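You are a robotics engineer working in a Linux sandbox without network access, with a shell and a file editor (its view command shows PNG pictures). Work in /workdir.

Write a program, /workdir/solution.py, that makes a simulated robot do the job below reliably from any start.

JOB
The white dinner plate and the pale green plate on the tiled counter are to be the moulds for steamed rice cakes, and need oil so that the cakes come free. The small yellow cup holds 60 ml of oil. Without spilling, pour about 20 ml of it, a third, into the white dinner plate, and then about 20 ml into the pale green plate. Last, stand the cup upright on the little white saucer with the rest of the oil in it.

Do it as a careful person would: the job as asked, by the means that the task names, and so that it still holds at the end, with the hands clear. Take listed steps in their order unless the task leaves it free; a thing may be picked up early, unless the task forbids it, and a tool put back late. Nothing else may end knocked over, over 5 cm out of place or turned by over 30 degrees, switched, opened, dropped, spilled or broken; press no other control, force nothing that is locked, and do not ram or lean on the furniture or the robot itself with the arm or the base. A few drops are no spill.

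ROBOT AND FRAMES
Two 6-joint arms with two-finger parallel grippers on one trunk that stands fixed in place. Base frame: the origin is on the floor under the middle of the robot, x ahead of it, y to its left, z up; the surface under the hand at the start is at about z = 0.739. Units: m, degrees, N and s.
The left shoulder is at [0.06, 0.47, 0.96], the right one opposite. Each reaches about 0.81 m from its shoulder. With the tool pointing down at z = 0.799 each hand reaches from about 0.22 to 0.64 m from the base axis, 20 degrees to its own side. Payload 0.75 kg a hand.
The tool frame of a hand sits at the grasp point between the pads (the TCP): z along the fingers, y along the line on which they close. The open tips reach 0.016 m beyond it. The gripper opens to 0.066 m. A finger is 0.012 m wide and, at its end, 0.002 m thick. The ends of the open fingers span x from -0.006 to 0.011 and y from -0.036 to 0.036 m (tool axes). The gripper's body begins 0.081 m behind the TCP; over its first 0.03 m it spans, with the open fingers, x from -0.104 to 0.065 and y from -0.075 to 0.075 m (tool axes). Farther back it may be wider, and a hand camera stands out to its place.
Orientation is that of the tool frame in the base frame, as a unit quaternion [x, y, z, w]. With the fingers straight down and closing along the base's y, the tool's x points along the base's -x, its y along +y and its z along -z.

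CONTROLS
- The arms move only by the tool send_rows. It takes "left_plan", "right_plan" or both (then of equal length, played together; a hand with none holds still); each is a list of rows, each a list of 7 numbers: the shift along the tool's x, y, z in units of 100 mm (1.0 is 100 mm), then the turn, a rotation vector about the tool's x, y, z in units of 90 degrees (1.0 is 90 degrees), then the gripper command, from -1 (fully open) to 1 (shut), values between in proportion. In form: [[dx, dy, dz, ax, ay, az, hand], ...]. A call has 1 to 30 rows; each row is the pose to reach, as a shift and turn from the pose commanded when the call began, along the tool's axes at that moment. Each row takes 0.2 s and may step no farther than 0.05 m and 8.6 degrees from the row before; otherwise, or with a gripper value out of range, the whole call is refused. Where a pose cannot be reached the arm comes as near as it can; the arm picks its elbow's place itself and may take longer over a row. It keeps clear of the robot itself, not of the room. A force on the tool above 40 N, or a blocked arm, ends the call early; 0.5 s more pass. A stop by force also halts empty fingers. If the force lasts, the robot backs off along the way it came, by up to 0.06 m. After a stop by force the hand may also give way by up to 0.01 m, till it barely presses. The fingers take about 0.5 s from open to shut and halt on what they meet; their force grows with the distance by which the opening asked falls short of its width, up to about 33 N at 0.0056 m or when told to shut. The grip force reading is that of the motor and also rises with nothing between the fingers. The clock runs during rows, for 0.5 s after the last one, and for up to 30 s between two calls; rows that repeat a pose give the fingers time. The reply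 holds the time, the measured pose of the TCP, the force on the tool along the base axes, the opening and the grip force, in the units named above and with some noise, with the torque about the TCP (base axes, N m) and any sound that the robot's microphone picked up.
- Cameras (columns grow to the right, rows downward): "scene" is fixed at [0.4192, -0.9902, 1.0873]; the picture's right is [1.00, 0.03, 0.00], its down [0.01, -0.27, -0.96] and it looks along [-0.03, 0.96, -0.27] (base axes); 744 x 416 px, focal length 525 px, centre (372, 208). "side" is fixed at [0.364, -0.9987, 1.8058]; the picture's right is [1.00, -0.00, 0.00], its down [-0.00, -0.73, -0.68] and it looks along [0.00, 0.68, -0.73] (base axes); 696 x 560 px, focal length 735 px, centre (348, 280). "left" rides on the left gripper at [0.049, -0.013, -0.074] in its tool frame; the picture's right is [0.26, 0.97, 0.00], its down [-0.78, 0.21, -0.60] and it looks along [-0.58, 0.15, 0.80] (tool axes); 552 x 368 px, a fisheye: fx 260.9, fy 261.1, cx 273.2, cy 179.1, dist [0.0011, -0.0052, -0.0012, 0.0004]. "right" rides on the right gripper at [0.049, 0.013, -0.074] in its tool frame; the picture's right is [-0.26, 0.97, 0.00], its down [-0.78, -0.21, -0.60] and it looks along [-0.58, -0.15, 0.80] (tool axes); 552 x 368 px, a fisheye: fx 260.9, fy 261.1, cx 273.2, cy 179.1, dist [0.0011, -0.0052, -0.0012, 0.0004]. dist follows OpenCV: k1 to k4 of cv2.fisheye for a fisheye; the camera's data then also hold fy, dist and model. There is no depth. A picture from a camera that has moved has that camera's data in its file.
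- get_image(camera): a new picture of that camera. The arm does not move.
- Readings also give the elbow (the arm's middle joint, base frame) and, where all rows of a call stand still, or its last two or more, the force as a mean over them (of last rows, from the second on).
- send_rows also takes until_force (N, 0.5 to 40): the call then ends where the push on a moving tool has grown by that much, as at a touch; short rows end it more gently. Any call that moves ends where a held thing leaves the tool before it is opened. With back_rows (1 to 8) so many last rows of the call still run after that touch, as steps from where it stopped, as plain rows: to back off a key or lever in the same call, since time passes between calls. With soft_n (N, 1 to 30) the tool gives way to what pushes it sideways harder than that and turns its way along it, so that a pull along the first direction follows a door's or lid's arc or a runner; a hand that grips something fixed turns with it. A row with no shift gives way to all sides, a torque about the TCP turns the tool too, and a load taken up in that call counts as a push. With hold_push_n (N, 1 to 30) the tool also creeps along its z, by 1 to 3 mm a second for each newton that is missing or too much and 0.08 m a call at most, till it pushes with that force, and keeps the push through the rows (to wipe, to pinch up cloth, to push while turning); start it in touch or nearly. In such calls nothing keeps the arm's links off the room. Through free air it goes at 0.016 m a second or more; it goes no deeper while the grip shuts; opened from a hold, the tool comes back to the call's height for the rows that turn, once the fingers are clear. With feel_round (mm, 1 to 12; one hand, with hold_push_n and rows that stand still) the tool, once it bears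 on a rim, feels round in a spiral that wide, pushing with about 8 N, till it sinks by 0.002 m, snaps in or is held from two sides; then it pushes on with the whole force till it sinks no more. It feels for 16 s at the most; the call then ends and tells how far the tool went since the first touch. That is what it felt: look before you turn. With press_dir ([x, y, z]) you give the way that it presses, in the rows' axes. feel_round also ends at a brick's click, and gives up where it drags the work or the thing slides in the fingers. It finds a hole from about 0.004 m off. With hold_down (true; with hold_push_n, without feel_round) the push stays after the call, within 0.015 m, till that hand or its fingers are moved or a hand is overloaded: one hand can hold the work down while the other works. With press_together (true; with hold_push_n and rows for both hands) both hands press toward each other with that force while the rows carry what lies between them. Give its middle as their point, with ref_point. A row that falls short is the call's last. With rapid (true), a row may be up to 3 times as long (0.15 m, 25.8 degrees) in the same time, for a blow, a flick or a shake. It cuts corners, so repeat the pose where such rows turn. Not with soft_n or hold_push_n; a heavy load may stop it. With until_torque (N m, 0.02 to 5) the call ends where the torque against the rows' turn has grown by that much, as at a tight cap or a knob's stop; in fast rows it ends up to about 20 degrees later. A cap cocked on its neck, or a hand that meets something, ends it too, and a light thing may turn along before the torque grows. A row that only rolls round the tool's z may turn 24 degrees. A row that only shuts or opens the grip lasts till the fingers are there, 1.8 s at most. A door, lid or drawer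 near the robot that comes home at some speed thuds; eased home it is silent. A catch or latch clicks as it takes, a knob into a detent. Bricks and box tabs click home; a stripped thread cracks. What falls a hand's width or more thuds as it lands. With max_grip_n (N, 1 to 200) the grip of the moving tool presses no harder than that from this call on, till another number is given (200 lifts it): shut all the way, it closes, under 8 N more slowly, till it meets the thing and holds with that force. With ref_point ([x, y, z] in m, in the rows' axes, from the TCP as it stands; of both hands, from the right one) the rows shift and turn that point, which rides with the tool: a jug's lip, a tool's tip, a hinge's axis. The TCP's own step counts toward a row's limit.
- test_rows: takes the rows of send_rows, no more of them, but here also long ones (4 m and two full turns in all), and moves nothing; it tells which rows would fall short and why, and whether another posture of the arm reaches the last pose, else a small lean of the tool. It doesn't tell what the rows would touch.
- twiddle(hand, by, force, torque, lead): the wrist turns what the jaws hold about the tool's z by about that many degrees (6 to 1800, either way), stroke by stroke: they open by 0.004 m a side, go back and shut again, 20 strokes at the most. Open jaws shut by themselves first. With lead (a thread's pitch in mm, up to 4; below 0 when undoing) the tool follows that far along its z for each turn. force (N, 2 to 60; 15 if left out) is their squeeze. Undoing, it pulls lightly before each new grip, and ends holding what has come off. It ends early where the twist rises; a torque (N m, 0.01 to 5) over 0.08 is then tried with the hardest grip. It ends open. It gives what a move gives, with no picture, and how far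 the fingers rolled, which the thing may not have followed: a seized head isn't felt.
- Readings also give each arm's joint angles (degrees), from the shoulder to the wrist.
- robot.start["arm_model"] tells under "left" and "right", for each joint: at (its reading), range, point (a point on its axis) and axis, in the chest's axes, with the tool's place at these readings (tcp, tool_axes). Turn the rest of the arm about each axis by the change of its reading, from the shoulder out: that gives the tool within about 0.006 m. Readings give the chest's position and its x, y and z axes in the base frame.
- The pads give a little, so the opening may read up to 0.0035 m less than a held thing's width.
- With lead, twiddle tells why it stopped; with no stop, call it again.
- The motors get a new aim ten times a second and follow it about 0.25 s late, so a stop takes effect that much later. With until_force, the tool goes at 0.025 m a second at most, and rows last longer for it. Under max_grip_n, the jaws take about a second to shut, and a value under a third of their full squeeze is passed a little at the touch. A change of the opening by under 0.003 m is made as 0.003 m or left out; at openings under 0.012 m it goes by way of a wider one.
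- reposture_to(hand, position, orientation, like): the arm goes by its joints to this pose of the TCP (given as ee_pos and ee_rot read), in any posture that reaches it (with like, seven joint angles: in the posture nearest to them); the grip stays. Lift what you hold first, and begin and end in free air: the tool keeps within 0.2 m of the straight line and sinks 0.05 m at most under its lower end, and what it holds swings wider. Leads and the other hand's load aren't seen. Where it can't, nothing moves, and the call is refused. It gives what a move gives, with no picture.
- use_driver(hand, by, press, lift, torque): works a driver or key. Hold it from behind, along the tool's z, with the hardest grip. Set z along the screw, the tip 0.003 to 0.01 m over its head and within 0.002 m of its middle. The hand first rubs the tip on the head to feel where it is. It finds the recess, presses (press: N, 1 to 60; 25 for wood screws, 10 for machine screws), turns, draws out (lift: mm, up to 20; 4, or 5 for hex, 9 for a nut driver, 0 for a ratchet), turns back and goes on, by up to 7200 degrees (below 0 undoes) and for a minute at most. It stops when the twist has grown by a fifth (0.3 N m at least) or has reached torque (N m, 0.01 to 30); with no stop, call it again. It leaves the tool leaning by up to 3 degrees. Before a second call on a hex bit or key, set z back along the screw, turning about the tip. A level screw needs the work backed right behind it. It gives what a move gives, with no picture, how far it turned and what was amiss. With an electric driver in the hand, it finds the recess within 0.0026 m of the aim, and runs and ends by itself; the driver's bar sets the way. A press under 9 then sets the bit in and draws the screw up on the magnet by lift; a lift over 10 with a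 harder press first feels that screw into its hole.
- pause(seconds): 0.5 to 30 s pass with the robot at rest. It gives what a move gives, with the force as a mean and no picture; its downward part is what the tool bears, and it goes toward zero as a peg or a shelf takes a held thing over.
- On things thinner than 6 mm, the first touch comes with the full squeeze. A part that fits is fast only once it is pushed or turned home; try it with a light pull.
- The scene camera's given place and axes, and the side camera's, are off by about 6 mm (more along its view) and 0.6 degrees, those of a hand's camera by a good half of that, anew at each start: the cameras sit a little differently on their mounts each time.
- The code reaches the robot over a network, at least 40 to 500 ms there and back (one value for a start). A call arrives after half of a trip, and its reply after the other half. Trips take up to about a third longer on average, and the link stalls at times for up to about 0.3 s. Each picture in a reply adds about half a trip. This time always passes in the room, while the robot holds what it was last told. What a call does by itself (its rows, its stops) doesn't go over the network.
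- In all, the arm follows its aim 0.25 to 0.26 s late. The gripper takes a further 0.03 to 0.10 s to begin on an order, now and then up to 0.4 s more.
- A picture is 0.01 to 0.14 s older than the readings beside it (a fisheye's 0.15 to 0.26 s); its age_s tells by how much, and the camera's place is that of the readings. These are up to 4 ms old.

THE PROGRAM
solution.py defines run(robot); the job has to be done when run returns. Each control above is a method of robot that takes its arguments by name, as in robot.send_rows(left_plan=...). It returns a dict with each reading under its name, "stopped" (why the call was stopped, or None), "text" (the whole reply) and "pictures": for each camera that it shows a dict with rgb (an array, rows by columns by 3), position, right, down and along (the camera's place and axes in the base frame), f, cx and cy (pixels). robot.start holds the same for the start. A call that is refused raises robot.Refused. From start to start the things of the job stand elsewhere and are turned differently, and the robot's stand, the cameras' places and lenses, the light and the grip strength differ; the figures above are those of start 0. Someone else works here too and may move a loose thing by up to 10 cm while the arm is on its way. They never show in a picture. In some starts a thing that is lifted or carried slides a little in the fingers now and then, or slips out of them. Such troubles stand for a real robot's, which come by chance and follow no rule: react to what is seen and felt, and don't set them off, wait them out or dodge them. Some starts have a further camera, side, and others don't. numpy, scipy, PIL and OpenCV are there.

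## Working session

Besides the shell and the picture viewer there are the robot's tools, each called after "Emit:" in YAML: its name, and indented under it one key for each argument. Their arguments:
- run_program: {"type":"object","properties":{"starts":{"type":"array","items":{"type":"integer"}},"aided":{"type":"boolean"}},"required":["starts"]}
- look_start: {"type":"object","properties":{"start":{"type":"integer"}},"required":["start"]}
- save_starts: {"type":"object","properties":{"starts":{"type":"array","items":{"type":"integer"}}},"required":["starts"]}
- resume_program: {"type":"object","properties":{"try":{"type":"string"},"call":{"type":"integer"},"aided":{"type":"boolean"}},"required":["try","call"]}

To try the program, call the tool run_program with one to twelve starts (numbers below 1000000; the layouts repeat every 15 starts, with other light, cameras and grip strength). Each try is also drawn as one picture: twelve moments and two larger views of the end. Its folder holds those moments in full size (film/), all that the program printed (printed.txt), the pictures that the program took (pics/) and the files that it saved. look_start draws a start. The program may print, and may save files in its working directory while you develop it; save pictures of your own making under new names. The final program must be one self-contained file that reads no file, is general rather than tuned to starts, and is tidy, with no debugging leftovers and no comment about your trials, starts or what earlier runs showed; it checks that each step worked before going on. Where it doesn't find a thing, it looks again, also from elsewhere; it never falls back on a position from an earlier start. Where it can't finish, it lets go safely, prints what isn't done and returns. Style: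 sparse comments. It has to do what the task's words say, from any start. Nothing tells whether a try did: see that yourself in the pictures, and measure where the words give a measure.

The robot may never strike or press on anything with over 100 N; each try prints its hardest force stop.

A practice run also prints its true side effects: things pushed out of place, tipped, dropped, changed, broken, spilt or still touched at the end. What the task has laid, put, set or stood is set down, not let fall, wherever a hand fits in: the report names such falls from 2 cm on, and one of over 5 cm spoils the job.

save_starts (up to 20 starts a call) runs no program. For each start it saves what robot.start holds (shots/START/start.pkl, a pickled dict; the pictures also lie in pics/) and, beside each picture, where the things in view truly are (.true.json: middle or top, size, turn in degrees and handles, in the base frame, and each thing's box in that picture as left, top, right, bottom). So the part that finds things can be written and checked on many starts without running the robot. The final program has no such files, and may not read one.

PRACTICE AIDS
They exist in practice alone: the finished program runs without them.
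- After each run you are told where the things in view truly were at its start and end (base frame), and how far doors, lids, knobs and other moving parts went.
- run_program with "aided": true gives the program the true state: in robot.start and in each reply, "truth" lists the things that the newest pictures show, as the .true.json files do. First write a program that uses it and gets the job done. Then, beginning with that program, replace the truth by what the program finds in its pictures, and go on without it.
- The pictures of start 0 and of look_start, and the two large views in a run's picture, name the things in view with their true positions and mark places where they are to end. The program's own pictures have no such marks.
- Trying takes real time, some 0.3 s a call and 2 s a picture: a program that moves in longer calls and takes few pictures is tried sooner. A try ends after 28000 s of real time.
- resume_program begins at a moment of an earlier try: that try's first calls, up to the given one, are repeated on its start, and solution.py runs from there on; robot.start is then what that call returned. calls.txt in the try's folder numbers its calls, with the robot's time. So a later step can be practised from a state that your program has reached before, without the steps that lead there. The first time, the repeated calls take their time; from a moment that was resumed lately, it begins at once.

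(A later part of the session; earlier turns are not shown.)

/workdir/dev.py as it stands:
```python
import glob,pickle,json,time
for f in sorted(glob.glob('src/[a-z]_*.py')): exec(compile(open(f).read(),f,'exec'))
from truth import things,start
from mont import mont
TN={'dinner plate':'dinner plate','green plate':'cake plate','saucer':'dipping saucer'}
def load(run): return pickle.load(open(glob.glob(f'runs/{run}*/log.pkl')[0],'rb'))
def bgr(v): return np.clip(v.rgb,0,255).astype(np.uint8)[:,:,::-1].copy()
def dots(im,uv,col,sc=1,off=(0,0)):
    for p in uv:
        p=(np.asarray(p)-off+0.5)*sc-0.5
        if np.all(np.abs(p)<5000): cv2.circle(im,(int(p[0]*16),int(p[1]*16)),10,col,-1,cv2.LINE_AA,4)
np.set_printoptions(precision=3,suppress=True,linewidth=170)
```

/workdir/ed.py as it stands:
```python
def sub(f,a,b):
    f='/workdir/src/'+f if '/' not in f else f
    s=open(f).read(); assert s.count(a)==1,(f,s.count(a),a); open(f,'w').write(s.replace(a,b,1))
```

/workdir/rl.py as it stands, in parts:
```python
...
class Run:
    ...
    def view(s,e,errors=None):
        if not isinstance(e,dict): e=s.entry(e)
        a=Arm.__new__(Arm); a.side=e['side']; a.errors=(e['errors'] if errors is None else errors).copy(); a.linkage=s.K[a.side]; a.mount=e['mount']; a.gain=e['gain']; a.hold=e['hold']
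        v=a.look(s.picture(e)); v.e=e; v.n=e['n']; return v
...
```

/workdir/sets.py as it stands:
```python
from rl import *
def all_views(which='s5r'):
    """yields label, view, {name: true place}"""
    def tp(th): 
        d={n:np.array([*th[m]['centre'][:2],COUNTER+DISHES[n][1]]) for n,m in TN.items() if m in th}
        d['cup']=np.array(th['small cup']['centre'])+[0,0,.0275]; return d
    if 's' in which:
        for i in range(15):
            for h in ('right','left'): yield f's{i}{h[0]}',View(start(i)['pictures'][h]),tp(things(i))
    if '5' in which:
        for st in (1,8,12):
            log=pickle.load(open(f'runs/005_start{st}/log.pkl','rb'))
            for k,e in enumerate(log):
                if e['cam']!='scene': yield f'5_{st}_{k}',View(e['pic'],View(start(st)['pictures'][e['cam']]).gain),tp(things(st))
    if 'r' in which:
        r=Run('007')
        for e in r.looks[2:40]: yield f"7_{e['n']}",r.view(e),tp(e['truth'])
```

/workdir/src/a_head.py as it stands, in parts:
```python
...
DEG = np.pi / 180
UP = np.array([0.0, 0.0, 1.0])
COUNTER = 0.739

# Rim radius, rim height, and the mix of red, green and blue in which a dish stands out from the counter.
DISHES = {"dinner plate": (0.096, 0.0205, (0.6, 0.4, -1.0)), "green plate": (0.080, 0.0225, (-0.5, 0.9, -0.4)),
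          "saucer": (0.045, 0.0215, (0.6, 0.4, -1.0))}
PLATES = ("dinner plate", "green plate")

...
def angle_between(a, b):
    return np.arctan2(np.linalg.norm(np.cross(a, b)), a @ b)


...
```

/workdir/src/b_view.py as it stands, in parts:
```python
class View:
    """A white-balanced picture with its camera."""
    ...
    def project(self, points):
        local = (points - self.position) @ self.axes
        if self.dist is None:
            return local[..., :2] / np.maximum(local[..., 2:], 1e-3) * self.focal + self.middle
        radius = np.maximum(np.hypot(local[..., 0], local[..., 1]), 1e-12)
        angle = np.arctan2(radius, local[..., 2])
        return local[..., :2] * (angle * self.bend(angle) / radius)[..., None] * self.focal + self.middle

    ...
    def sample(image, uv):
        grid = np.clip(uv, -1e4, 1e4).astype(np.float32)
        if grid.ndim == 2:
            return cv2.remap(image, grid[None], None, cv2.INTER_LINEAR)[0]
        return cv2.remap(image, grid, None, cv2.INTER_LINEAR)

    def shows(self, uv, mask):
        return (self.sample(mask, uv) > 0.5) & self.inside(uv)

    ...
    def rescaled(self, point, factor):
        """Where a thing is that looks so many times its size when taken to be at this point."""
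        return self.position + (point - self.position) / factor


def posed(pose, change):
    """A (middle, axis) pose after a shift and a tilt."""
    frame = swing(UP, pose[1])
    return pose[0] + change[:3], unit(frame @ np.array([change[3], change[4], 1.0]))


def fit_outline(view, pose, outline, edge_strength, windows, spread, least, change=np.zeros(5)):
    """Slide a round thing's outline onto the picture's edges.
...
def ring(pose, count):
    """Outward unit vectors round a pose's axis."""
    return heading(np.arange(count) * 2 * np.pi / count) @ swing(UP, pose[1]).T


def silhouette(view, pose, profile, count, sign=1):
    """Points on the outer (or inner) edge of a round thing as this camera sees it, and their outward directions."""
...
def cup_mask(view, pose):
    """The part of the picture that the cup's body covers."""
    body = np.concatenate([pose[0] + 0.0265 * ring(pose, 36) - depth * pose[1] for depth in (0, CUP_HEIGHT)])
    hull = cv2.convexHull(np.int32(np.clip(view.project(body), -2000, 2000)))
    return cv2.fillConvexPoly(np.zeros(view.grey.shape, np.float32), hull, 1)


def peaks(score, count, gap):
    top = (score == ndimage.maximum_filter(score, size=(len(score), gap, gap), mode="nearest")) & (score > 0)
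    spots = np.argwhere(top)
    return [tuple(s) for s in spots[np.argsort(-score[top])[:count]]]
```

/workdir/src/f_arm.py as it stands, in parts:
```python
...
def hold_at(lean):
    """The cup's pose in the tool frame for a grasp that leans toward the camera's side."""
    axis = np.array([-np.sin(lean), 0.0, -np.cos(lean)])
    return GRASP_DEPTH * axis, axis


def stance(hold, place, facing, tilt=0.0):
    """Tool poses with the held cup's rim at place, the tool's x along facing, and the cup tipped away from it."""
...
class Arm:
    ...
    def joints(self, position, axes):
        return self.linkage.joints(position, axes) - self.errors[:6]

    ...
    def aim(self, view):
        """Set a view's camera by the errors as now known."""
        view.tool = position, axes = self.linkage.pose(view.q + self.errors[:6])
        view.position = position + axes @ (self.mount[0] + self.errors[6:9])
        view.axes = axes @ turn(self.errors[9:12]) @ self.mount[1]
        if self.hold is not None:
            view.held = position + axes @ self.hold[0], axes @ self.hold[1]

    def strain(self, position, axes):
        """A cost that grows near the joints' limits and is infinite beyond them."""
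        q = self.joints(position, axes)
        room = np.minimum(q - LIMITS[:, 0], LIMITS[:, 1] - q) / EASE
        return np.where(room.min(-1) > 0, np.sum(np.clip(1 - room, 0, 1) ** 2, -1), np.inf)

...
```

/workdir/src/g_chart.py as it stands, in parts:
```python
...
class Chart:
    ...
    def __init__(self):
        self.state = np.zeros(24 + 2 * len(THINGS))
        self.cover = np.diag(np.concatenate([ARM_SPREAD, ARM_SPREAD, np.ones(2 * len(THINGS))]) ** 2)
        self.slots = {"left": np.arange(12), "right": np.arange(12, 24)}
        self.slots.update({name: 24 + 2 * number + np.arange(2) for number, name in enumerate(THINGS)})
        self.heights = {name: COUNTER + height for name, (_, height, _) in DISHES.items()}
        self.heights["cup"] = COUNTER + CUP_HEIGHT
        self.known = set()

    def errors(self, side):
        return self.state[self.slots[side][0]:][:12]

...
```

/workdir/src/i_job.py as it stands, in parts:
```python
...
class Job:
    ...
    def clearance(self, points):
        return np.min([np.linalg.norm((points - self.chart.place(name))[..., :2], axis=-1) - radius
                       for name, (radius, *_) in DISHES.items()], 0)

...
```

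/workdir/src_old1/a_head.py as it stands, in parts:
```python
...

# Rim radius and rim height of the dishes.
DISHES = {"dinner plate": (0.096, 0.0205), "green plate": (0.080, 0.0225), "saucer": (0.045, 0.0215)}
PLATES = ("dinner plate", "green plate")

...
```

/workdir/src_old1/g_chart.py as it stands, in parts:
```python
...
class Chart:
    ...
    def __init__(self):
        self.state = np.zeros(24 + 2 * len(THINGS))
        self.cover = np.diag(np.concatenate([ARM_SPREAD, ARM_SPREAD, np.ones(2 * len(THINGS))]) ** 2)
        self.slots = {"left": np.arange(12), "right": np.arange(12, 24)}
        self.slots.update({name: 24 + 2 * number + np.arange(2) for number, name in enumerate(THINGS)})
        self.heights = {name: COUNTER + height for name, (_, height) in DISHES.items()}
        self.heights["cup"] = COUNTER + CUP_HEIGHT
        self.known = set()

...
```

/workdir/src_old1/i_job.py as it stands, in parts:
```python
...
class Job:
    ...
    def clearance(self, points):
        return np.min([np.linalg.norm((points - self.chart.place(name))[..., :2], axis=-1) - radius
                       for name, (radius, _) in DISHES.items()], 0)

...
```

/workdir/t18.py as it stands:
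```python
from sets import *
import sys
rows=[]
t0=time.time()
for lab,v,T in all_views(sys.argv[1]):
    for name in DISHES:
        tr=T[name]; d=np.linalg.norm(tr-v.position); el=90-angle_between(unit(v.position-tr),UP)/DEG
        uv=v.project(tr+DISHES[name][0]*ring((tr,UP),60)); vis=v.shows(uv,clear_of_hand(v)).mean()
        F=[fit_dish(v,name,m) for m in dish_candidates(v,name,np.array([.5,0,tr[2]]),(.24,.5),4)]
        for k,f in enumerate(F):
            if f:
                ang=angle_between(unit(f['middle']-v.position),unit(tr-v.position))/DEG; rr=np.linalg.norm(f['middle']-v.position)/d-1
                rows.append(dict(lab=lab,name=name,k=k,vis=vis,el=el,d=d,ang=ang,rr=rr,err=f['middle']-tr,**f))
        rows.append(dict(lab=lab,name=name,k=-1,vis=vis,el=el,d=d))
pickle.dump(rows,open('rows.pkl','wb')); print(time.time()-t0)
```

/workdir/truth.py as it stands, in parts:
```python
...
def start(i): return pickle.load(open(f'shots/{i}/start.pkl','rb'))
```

View /workdir/v/m.png

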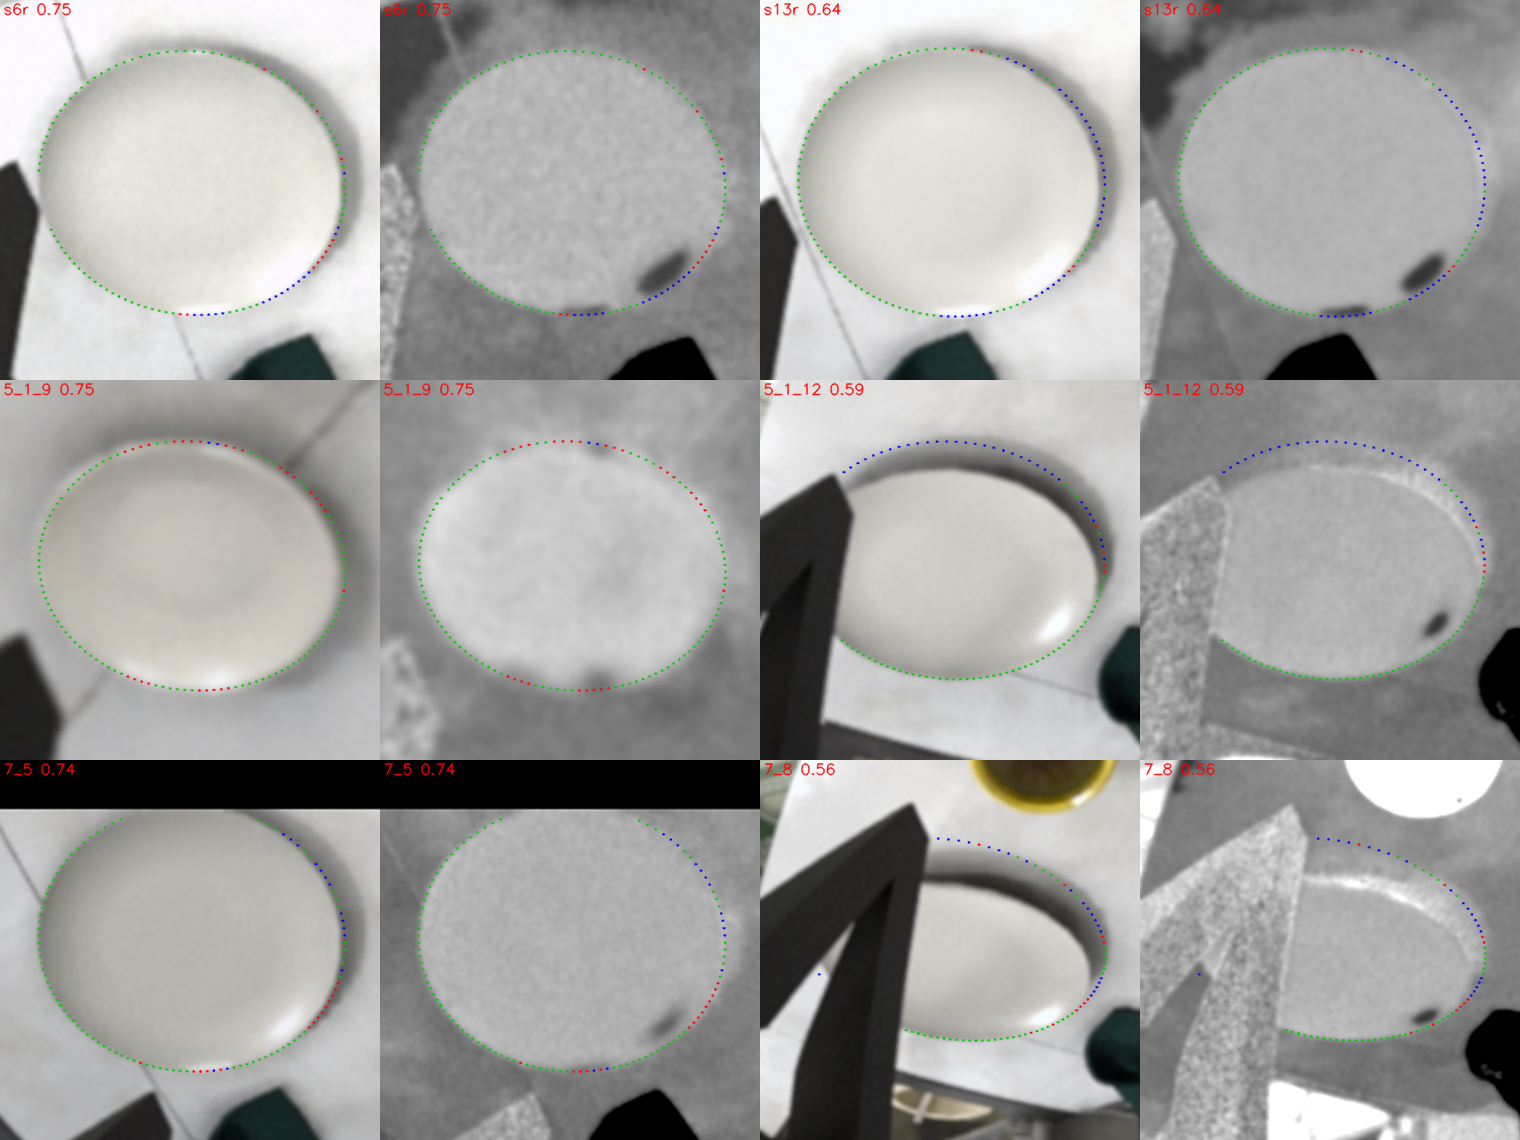

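```bash
cd /workdir; cat > src/c_dish.py <<'E'


def clear_of_hand(view):
    """Where neither a dark hand nor the cup is in the way."""
    if not hasattr(view, "clear"):
        dark = cv2.morphologyEx(np.uint8(view.grey < 0.3 * view.white), cv2.MORPH_OPEN, np.ones((7, 7)))
        blocked = np.float32(dark | (view.yellow > 0.3))
        if view.held is not None:
            blocked = np.maximum(blocked, cup_mask(view, view.held))
        view.clear = 1 - cv2.dilate(blocked, np.ones((7, 7)))
    return view.clear


def dish_layers(view, name):
    """The dish's tint and the brightness; at its rim one of them falls, also where a shadow lies."""
    tint = (-0.5, 0.9, -0.4) if name == "green plate" else (0.6, 0.4, -1.0)
    return view.logs @ np.float32([tint, (0.04, 0.04, 0.04)]).T


def dish_colour(view, name):
    """Which pixels have the colour of this dish."""
    red, green, blue = np.moveaxis(cv2.GaussianBlur(view.logs, (0, 0), 1.5), -1, 0)
    low, high = (0.025, 0.11) if name == "green plate" else (-0.055, 0.015)
    return np.float32((low < green - red) & (green - red < high) & (np.abs(green - blue - 0.05) < 0.042))


def dish_candidates(view, name, centre, half, count):
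    """Places that have the dish's colour and an edge round them at its radius."""
    radius, height = DISHES[name]
    step = 0.002 if radius < 0.06 else 0.003
    points, uv = view.plan(centre, np.asarray(half) + 1.15 * radius, step, COUNTER + height)
    plan = cv2.GaussianBlur(view.sample(cv2.GaussianBlur(dish_layers(view, name), (0, 0), 0.9), uv), (0, 0), 0.8)
    seen = cv2.erode(np.float32(view.shows(uv, clear_of_hand(view))), np.ones((3, 3)))
    fall = -(cv2.Sobel(plan, -1, 0, 1) + 1j * cv2.Sobel(plan, -1, 1, 0)) / 8
    power = np.abs(fall) / (np.abs(fall) + 0.004) * seen[..., None] * (1, 0.6)
    turns = [np.sum(power * np.exp(1j * n * np.angle(fall)), -1) for n in (1, 2, 3)]
    span = np.arange(-int(1.2 * radius / step), int(1.2 * radius / step) + 1) * step
    offset = -(span[:, None] + 1j * span[None, :])

    def mean(image, mask, least=0.25):
        return fftconvolve(image, mask / np.abs(mask).sum(), "same").real / np.maximum(
            fftconvolve(seen, np.abs(mask) / np.abs(mask).sum(), "same"), least)

    match = mean(view.sample(dish_colour(view, name), uv) * seen, np.abs(np.abs(offset) / radius - 0.75) < 0.12, 0.1)
    factors = np.arange(0.88, 1.13, step / radius)
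    bands = [np.exp(-0.5 * ((np.abs(offset) - factor * radius) / (0.7 * step)) ** 2) for factor in factors]
    scores = np.array([sum(share * mean(turns[n], band * np.exp(-1j * (n + 1) * np.angle(offset)), 0.5)
                           for n, share in enumerate((1, 2, 1))) for band in bands])
    near = np.all(np.abs(points[..., :2] - centre[:2]) <= half, -1) & (match > 0.4)
    return [view.rescaled(points[i, j], factors[k])
            for k, i, j in peaks(scores * match * near, count, int(0.3 * radius / step) | 1)]


def fit_dish(view, name, middle):
    """Fit a dish's outline; gives the middle of its rim, how much of it is seen and fits, and how its colour matches."""
    radius, height = DISHES[name]
    layers, clear = dish_layers(view, name), clear_of_hand(view)
    profile = np.array([[radius, 0], [0.99 * radius, -0.002], [0.55 * radius, -height]])

    def edge_strength(uv, along):
        across = sum(view.sample(layers, uv + along[:, None] * s) for s in (-3, -1.5, 0, 1.5, 3)) / 5
        tint, light = (-4 * ndimage.gaussian_filter1d(across[..., n], blur, 1, order=1, mode="nearest")
                       for n, blur in enumerate((4, 2.5)))
        return np.maximum(tint, 0) + np.maximum(light, -0.2 * light), np.mean(view.shows(uv, clear), 1) > 0.8

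    wide = np.clip(0.005 * view.focal[0] / np.linalg.norm(middle - view.position), 3, 8)
    spread = np.array([0.01, 0.01, 0.01, 1.0 * DEG, 1.0 * DEG])
    change, seen, error, _ = fit_outline(view, (middle, UP), lambda pose: silhouette(view, pose, profile, 120),
                                         edge_strength, (wide, wide, 0.6 * wide, 2.5, 2.5), spread, 0.004)
    pose = posed((middle, UP), change)
    uv = view.project(np.concatenate([pose[0] + share * radius * ring(pose, 60) for share in (0.7, 0.8, 0.9)]))
    shown = view.shows(uv, clear)
    return {"middle": pose[0], "seen": seen.mean(), "fits": np.sum(seen & (error < 1.2)) / max(seen.sum(), 1),
            "colour": view.sample(dish_colour(view, name), uv) @ shown / max(shown.sum(), 10),
            "slant": angle_between(view.position - pose[0], UP)}


def is_dish(dish, expected):
    """Whether a fit is a dish; less of it need be seen where one is expected."""
    least_seen, least_fits = (0.2, 0.65) if expected else (0.4, 0.75)
    return dish["seen"] > least_seen and dish["fits"] > least_fits and dish["colour"] > 0.6 and dish["slant"] < 64 * DEG
E
python3 - <<'E'
from ed import sub
sub('a_head.py','''# Rim radius, rim height, and the mix of red, green and blue in which a dish stands out from the counter.
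DISHES = {"dinner plate": (0.096, 0.0205, (0.6, 0.4, -1.0)), "green plate": (0.080, 0.0225, (-0.5, 0.9, -0.4)),
          "saucer": (0.045, 0.0215, (0.6, 0.4, -1.0))}
''','''# Rim radius and rim height of the dishes.
DISHES = {"dinner plate": (0.096, 0.0205), "green plate": (0.080, 0.0225), "saucer": (0.045, 0.0215)}
''')
sub('g_chart.py','for name, (_, height, _) in DISHES.items()}','for name, (_, height) in DISHES.items()}')
sub('i_job.py','for name, (radius, *_) in DISHES.items()], 0)','for name, (radius, _) in DISHES.items()], 0)')
E
cat > t19.py <<'E'
from dev import *
rows=pickle.load(open('rows.pkl','rb'))
fmt=lambda r:f"{r['lab']:8} {r['name'][:6]} k{r['k']} vis {r['vis']:.2f} el {r['el']:.0f} d {r['d']:.2f} ang {r['ang']:.1f} rr {r['rr']:.3f} seen {r['seen']:.2f} fits {r['fits']:.2f} col {r['colour']:.2f} sl {r['slant']/DEG:.0f} {np.round(r['err']*1e3)}"
good=lambda r:r['ang']<7 and abs(r['rr'])<0.11
print('--- false accepted')
F=[r for r in rows if r['k']>=0 and not good(r) and is_dish(r,True)]
for r in F[:25]: print(fmt(r),'STRICT' if is_dish(r,False) else '')
print(len(F),'--- missed')
n=0
for h in rows:
    if h['k']==-1 and h['vis']>0.3 and h['el']>28:
        R=[r for r in rows if r['lab']==h['lab'] and r['name']==h['name'] and r['k']>=0 and good(r)]; n+=1
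        if not R: print('none',h['lab'],h['name'],round(h['vis'],2),round(h['el']))
        elif not any(is_dish(r,h['vis']<0.55) for r in R): print(fmt(R[0]))
print(n)
for name in DISHES:
    R=[r for r in rows if r['k']>=0 and r['name']==name and good(r) and is_dish(r,True)]
    for key in ('fits','colour','rr'): print(name,key,np.percentile([r[key] for r in R],[0,5,25,50,75,95,100]))
E
python3 t18.py s5r; python3 t19.py
```

```text
112.55249357223511
--- false accepted
s1r      saucer k2 vis 0.30 el 53 d 0.35 ang 58.5 rr 0.557 seen 0.42 fits 0.96 col 1.00 sl 60 [ 210. -418.    4.] STRICT
s1r      saucer k3 vis 0.30 el 53 d 0.35 ang 58.0 rr 0.719 seen 0.49 fits 0.90 col 1.00 sl 60 [ 252. -443.  -26.] STRICT
s2r      dinner k2 vis 0.98 el 66 d 0.34 ang 39.9 rr 1.243 seen 0.22 fits 0.65 col 0.74 sl 63 [ 381. -382.  -33.] 
s4l      saucer k0 vis 0.07 el 52 d 0.50 ang 58.9 rr -0.179 seen 0.38 fits 0.72 col 0.66 sl 31 [-259.  369.   39.] 
s6r      saucer k0 vis 0.00 el 38 d 0.57 ang 40.2 rr -0.029 seen 0.39 fits 0.79 col 0.60 sl 44 [-351.  150.  -47.] 
s6r      saucer k1 vis 0.00 el 38 d 0.57 ang 41.3 rr -0.214 seen 0.25 fits 0.77 col 0.71 sl 44 [-366.   80.   30.] 
s7r      saucer k3 vis 0.85 el 51 d 0.50 ang 42.2 rr -0.142 seen 0.34 fits 0.68 col 0.72 sl 38 [-278.  188.   46.] 
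s11l     saucer k1 vis 0.00 el 42 d 0.55 ang 61.4 rr 0.227 seen 0.27 fits 0.81 col 1.00 sl 55 [ 79. 631. -26.] 
s11l     saucer k3 vis 0.00 el 42 d 0.55 ang 62.4 rr 0.450 seen 0.25 fits 0.70 col 0.99 sl 58 [184. 705. -55.] 
s14r     dinner k2 vis 0.88 el 59 d 0.39 ang 28.9 rr 0.957 seen 0.42 fits 0.68 col 0.90 sl 60 [ 348. -295.  -49.] 
s14l     saucer k0 vis 0.50 el 52 d 0.51 ang 42.7 rr 0.248 seen 0.55 fits 0.70 col 1.00 sl 50 [ 88. 423.  -7.] 
s14l     saucer k1 vis 0.50 el 52 d 0.51 ang 43.3 rr 0.087 seen 0.49 fits 0.76 col 1.00 sl 50 [ 40. 388.  50.] STRICT
5_1_4    saucer k0 vis 0.00 el 47 d 0.30 ang 73.9 rr 0.787 seen 0.49 fits 0.68 col 1.00 sl 61 [ 276. -462.  -37.] 
5_1_7    saucer k2 vis 0.37 el 47 d 0.34 ang 74.3 rr 0.492 seen 0.38 fits 0.78 col 0.98 sl 56 [ 257. -455.  -34.] 
5_1_8    saucer k0 vis 0.38 el 32 d 0.33 ang 2.6 rr 0.167 seen 0.44 fits 0.79 col 1.00 sl 59 [ 11.  53. -22.] STRICT
5_1_8    saucer k1 vis 0.38 el 32 d 0.33 ang 39.2 rr -0.720 seen 0.57 fits 0.68 col 1.00 sl 23 [-102. -231.   93.] 
5_1_8    saucer k3 vis 0.38 el 32 d 0.33 ang 40.8 rr -0.729 seen 0.56 fits 0.94 col 1.00 sl 22 [-103. -234.   95.] STRICT
5_1_13   saucer k1 vis 1.00 el 46 d 0.23 ang 59.4 rr -0.491 seen 0.22 fits 0.96 col 0.82 sl 36 [ -83. -161.   71.] 
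5_1_21   saucer k0 vis 0.45 el 44 d 0.36 ang 17.0 rr 0.113 seen 0.25 fits 0.70 col 1.00 sl 44 [-106.  -38.  -40.] 
5_1_22   dinner k3 vis 0.07 el 20 d 0.53 ang 9.0 rr -0.193 seen 0.23 fits 0.68 col 0.91 sl 61 [-22. 122. -26.] 
5_1_22   saucer k1 vis 0.13 el 30 d 0.36 ang 23.5 rr 0.032 seen 0.42 fits 0.78 col 0.79 sl 56 [-143.  -37.  -28.] STRICT
5_8_3    saucer k0 vis 0.48 el 33 d 0.41 ang 0.8 rr 0.125 seen 0.48 fits 1.00 col 1.00 sl 57 [ 18.  36. -33.] STRICT
5_8_7    saucer k1 vis 0.55 el 38 d 0.39 ang 19.7 rr -0.102 seen 0.53 fits 0.67 col 0.97 sl 45 [-131.  -24.   -9.] 
5_8_14   saucer k0 vis 0.33 el 54 d 0.43 ang 0.9 rr 0.132 seen 0.25 fits 1.00 col 1.00 sl 36 [ 30. -24. -42.] 
5_8_16   saucer k2 vis 1.00 el 40 d 0.40 ang 32.0 rr 0.414 seen 0.25 fits 0.70 col 1.00 sl 59 [-106. -287.  -37.] 
37 --- missed
s10l     dinner k0 vis 0.38 el 41 d 0.57 ang 3.3 rr 0.077 seen 0.50 fits 0.50 col 0.95 sl 46 [ 11.  -8. -54.]
none s14l saucer 0.5 52
none 5_1_0 saucer 0.35 62
none 5_1_7 saucer 0.37 47
none 5_1_8 saucer 0.38 32
none 5_1_21 saucer 0.45 44
none 5_8_3 saucer 0.48 33
none 5_8_14 saucer 0.33 54
5_8_15   saucer k0 vis 0.55 el 58 d 0.37 ang 1.1 rr -0.001 seen 0.33 fits 0.90 col 1.00 sl 33 [ 1. -7.  3.]
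5_8_22   saucer k0 vis 1.00 el 28 d 0.38 ang 2.3 rr 0.019 seen 1.00 fits 0.75 col 0.98 sl 63 [  1. -16.   5.]
5_12_13  dinner k0 vis 0.42 el 46 d 0.17 ang 4.1 rr 0.026 seen 0.42 fits 0.40 col 1.00 sl 40 [  0.  -6. -11.]
5_12_17  saucer k0 vis 0.32 el 36 d 0.39 ang 3.2 rr 0.095 seen 0.12 fits 1.00 col 0.70 sl 53 [  3. -32. -29.]
273
dinner plate fits [0.689 0.88  0.99  1.    1.    1.    1.   ]
dinner plate colour [0.854 0.924 0.947 0.97  1.    1.    1.   ]
dinner plate rr [-0.056 -0.016 -0.002  0.009  0.025  0.081  0.104]
green plate fits [0.725 0.97  1.    1.    1.    1.    1.   ]
green plate colour [0.867 0.938 0.977 0.993 1.    1.    1.   ]
green plate rr [-0.038 -0.009  0.     0.009  0.024  0.068  0.106]
saucer fits [0.662 0.863 0.967 1.    1.    1.    1.   ]
saucer colour [0.765 0.941 0.988 1.    1.    1.    1.   ]
saucer rr [-0.048 -0.03  -0.007  0.007  0.032  0.079  0.108]
```

```bash
cd /workdir; cat > t21.py <<'E'
from sets import *
import itertools
r=Run('007'); V=[r.view(n) for n in (1,5,7,8)]+[View(start(i)['pictures']['right']) for i in (1,2,3)]
mask=np.float32(np.mean([v.grey<0.35*v.white for v in V],0)>0.8); mask=1-cv2.dilate(mask,np.ones((9,9)))
v=V[0]; a=v.arm; a.errors[:]=0
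def grid(x0,x1,y0,y1): 
    x,y=np.meshgrid(np.arange(x0,x1,.015),np.arange(y0,y1,.015)); return np.column_stack([x.ravel(),y.ravel(),np.full(x.size,.765)])
mid=grid(.32,.66,-.2,.2); own=grid(.32,.56,-.46,-.12)
def vis(pose,P):
    v.q=a.linkage.joints(*pose); a.aim(v); s=v.shows(v.project(P),mask)
    ray=v.position-P; return s&(ray[:,2]/np.linalg.norm(ray,axis=1)>np.sin(28*DEG))
res=[]
for x,y,z,b,l in itertools.product((.3,.34,.38,.42,.46),(-.40,-.36,-.3,-.2,-.1),(1.0,1.05),range(-40,200,15),(-20,-10,0,10,20,30,40)):
    pose=stance(hold_at(l*DEG),np.array([x,y,z]),b*DEG+np.pi)
    st=a.strain(*pose)
    if st<0.3: res.append((vis(pose,mid),vis(pose,own),(x,y,z,b,l),float(st)))
print('rest')
for z in (1.0,1.05):
  for m,o,p,st in sorted([q for q in res if q[2][1]<=-.36 and q[2][2]==z],key=lambda q:-q[0].mean()-0.7*q[1].mean())[:5]: print(p,round(m.mean(),2),round(o.mean(),2),round(st,2))
print('any')
for m,o,p,st in sorted([q for q in res if q[2][2]==1.0],key=lambda q:-q[0].mean()-0.3*q[1].mean())[:8]: print(p,round(m.mean(),2),round(o.mean(),2),round(st,2))
print('own')
for m,o,p,st in sorted([q for q in res if q[2][2]==1.0],key=lambda q:-q[1].mean()-.1*q[0].mean())[:4]: print(p,round(m.mean(),2),round(o.mean(),2),round(st,2))
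E
python3 t21.py
```

```text
rest
(0.38, -0.36, 1.0, 80, -10) 0.86 0.95 0.0
(0.46, -0.36, 1.0, 95, -10) 0.88 0.92 0.0
(0.42, -0.36, 1.0, 80, -10) 0.88 0.92 0.0
(0.42, -0.36, 1.0, 95, -10) 0.84 0.96 0.0
(0.34, -0.36, 1.0, 65, -10) 0.84 0.93 0.0
(0.38, -0.36, 1.05, 80, -10) 1.0 0.98 0.0
(0.38, -0.4, 1.05, 80, -10) 0.98 0.98 0.0
(0.42, -0.4, 1.05, 95, -10) 0.97 0.99 0.0
(0.46, -0.4, 1.05, 95, -10) 1.0 0.96 0.0
(0.42, -0.4, 1.05, 80, -10) 0.99 0.96 0.0
any
(0.34, -0.3, 1.0, 65, -10) 0.95 0.91 0.0
(0.38, -0.3, 1.0, 80, -10) 0.94 0.87 0.0
(0.42, -0.3, 1.0, 80, -10) 0.95 0.83 0.0
(0.3, -0.3, 1.0, 65, -10) 0.91 0.87 0.0
(0.46, -0.3, 1.0, 95, -10) 0.94 0.75 0.0
(0.42, -0.3, 1.0, 80, -20) 0.9 0.9 0.0
(0.3, -0.2, 1.0, 50, -10) 0.91 0.86 0.0
(0.34, -0.2, 1.0, 65, -20) 0.9 0.85 0.0
own
(0.3, -0.2, 1.0, 20, 20) 0.76 0.98 0.0
(0.3, -0.1, 1.0, 5, 30) 0.81 0.96 0.0
(0.3, -0.1, 1.0, -40, -20) 0.58 0.99 0.0
(0.42, -0.4, 1.0, 95, -10) 0.76 0.97 0.0
```

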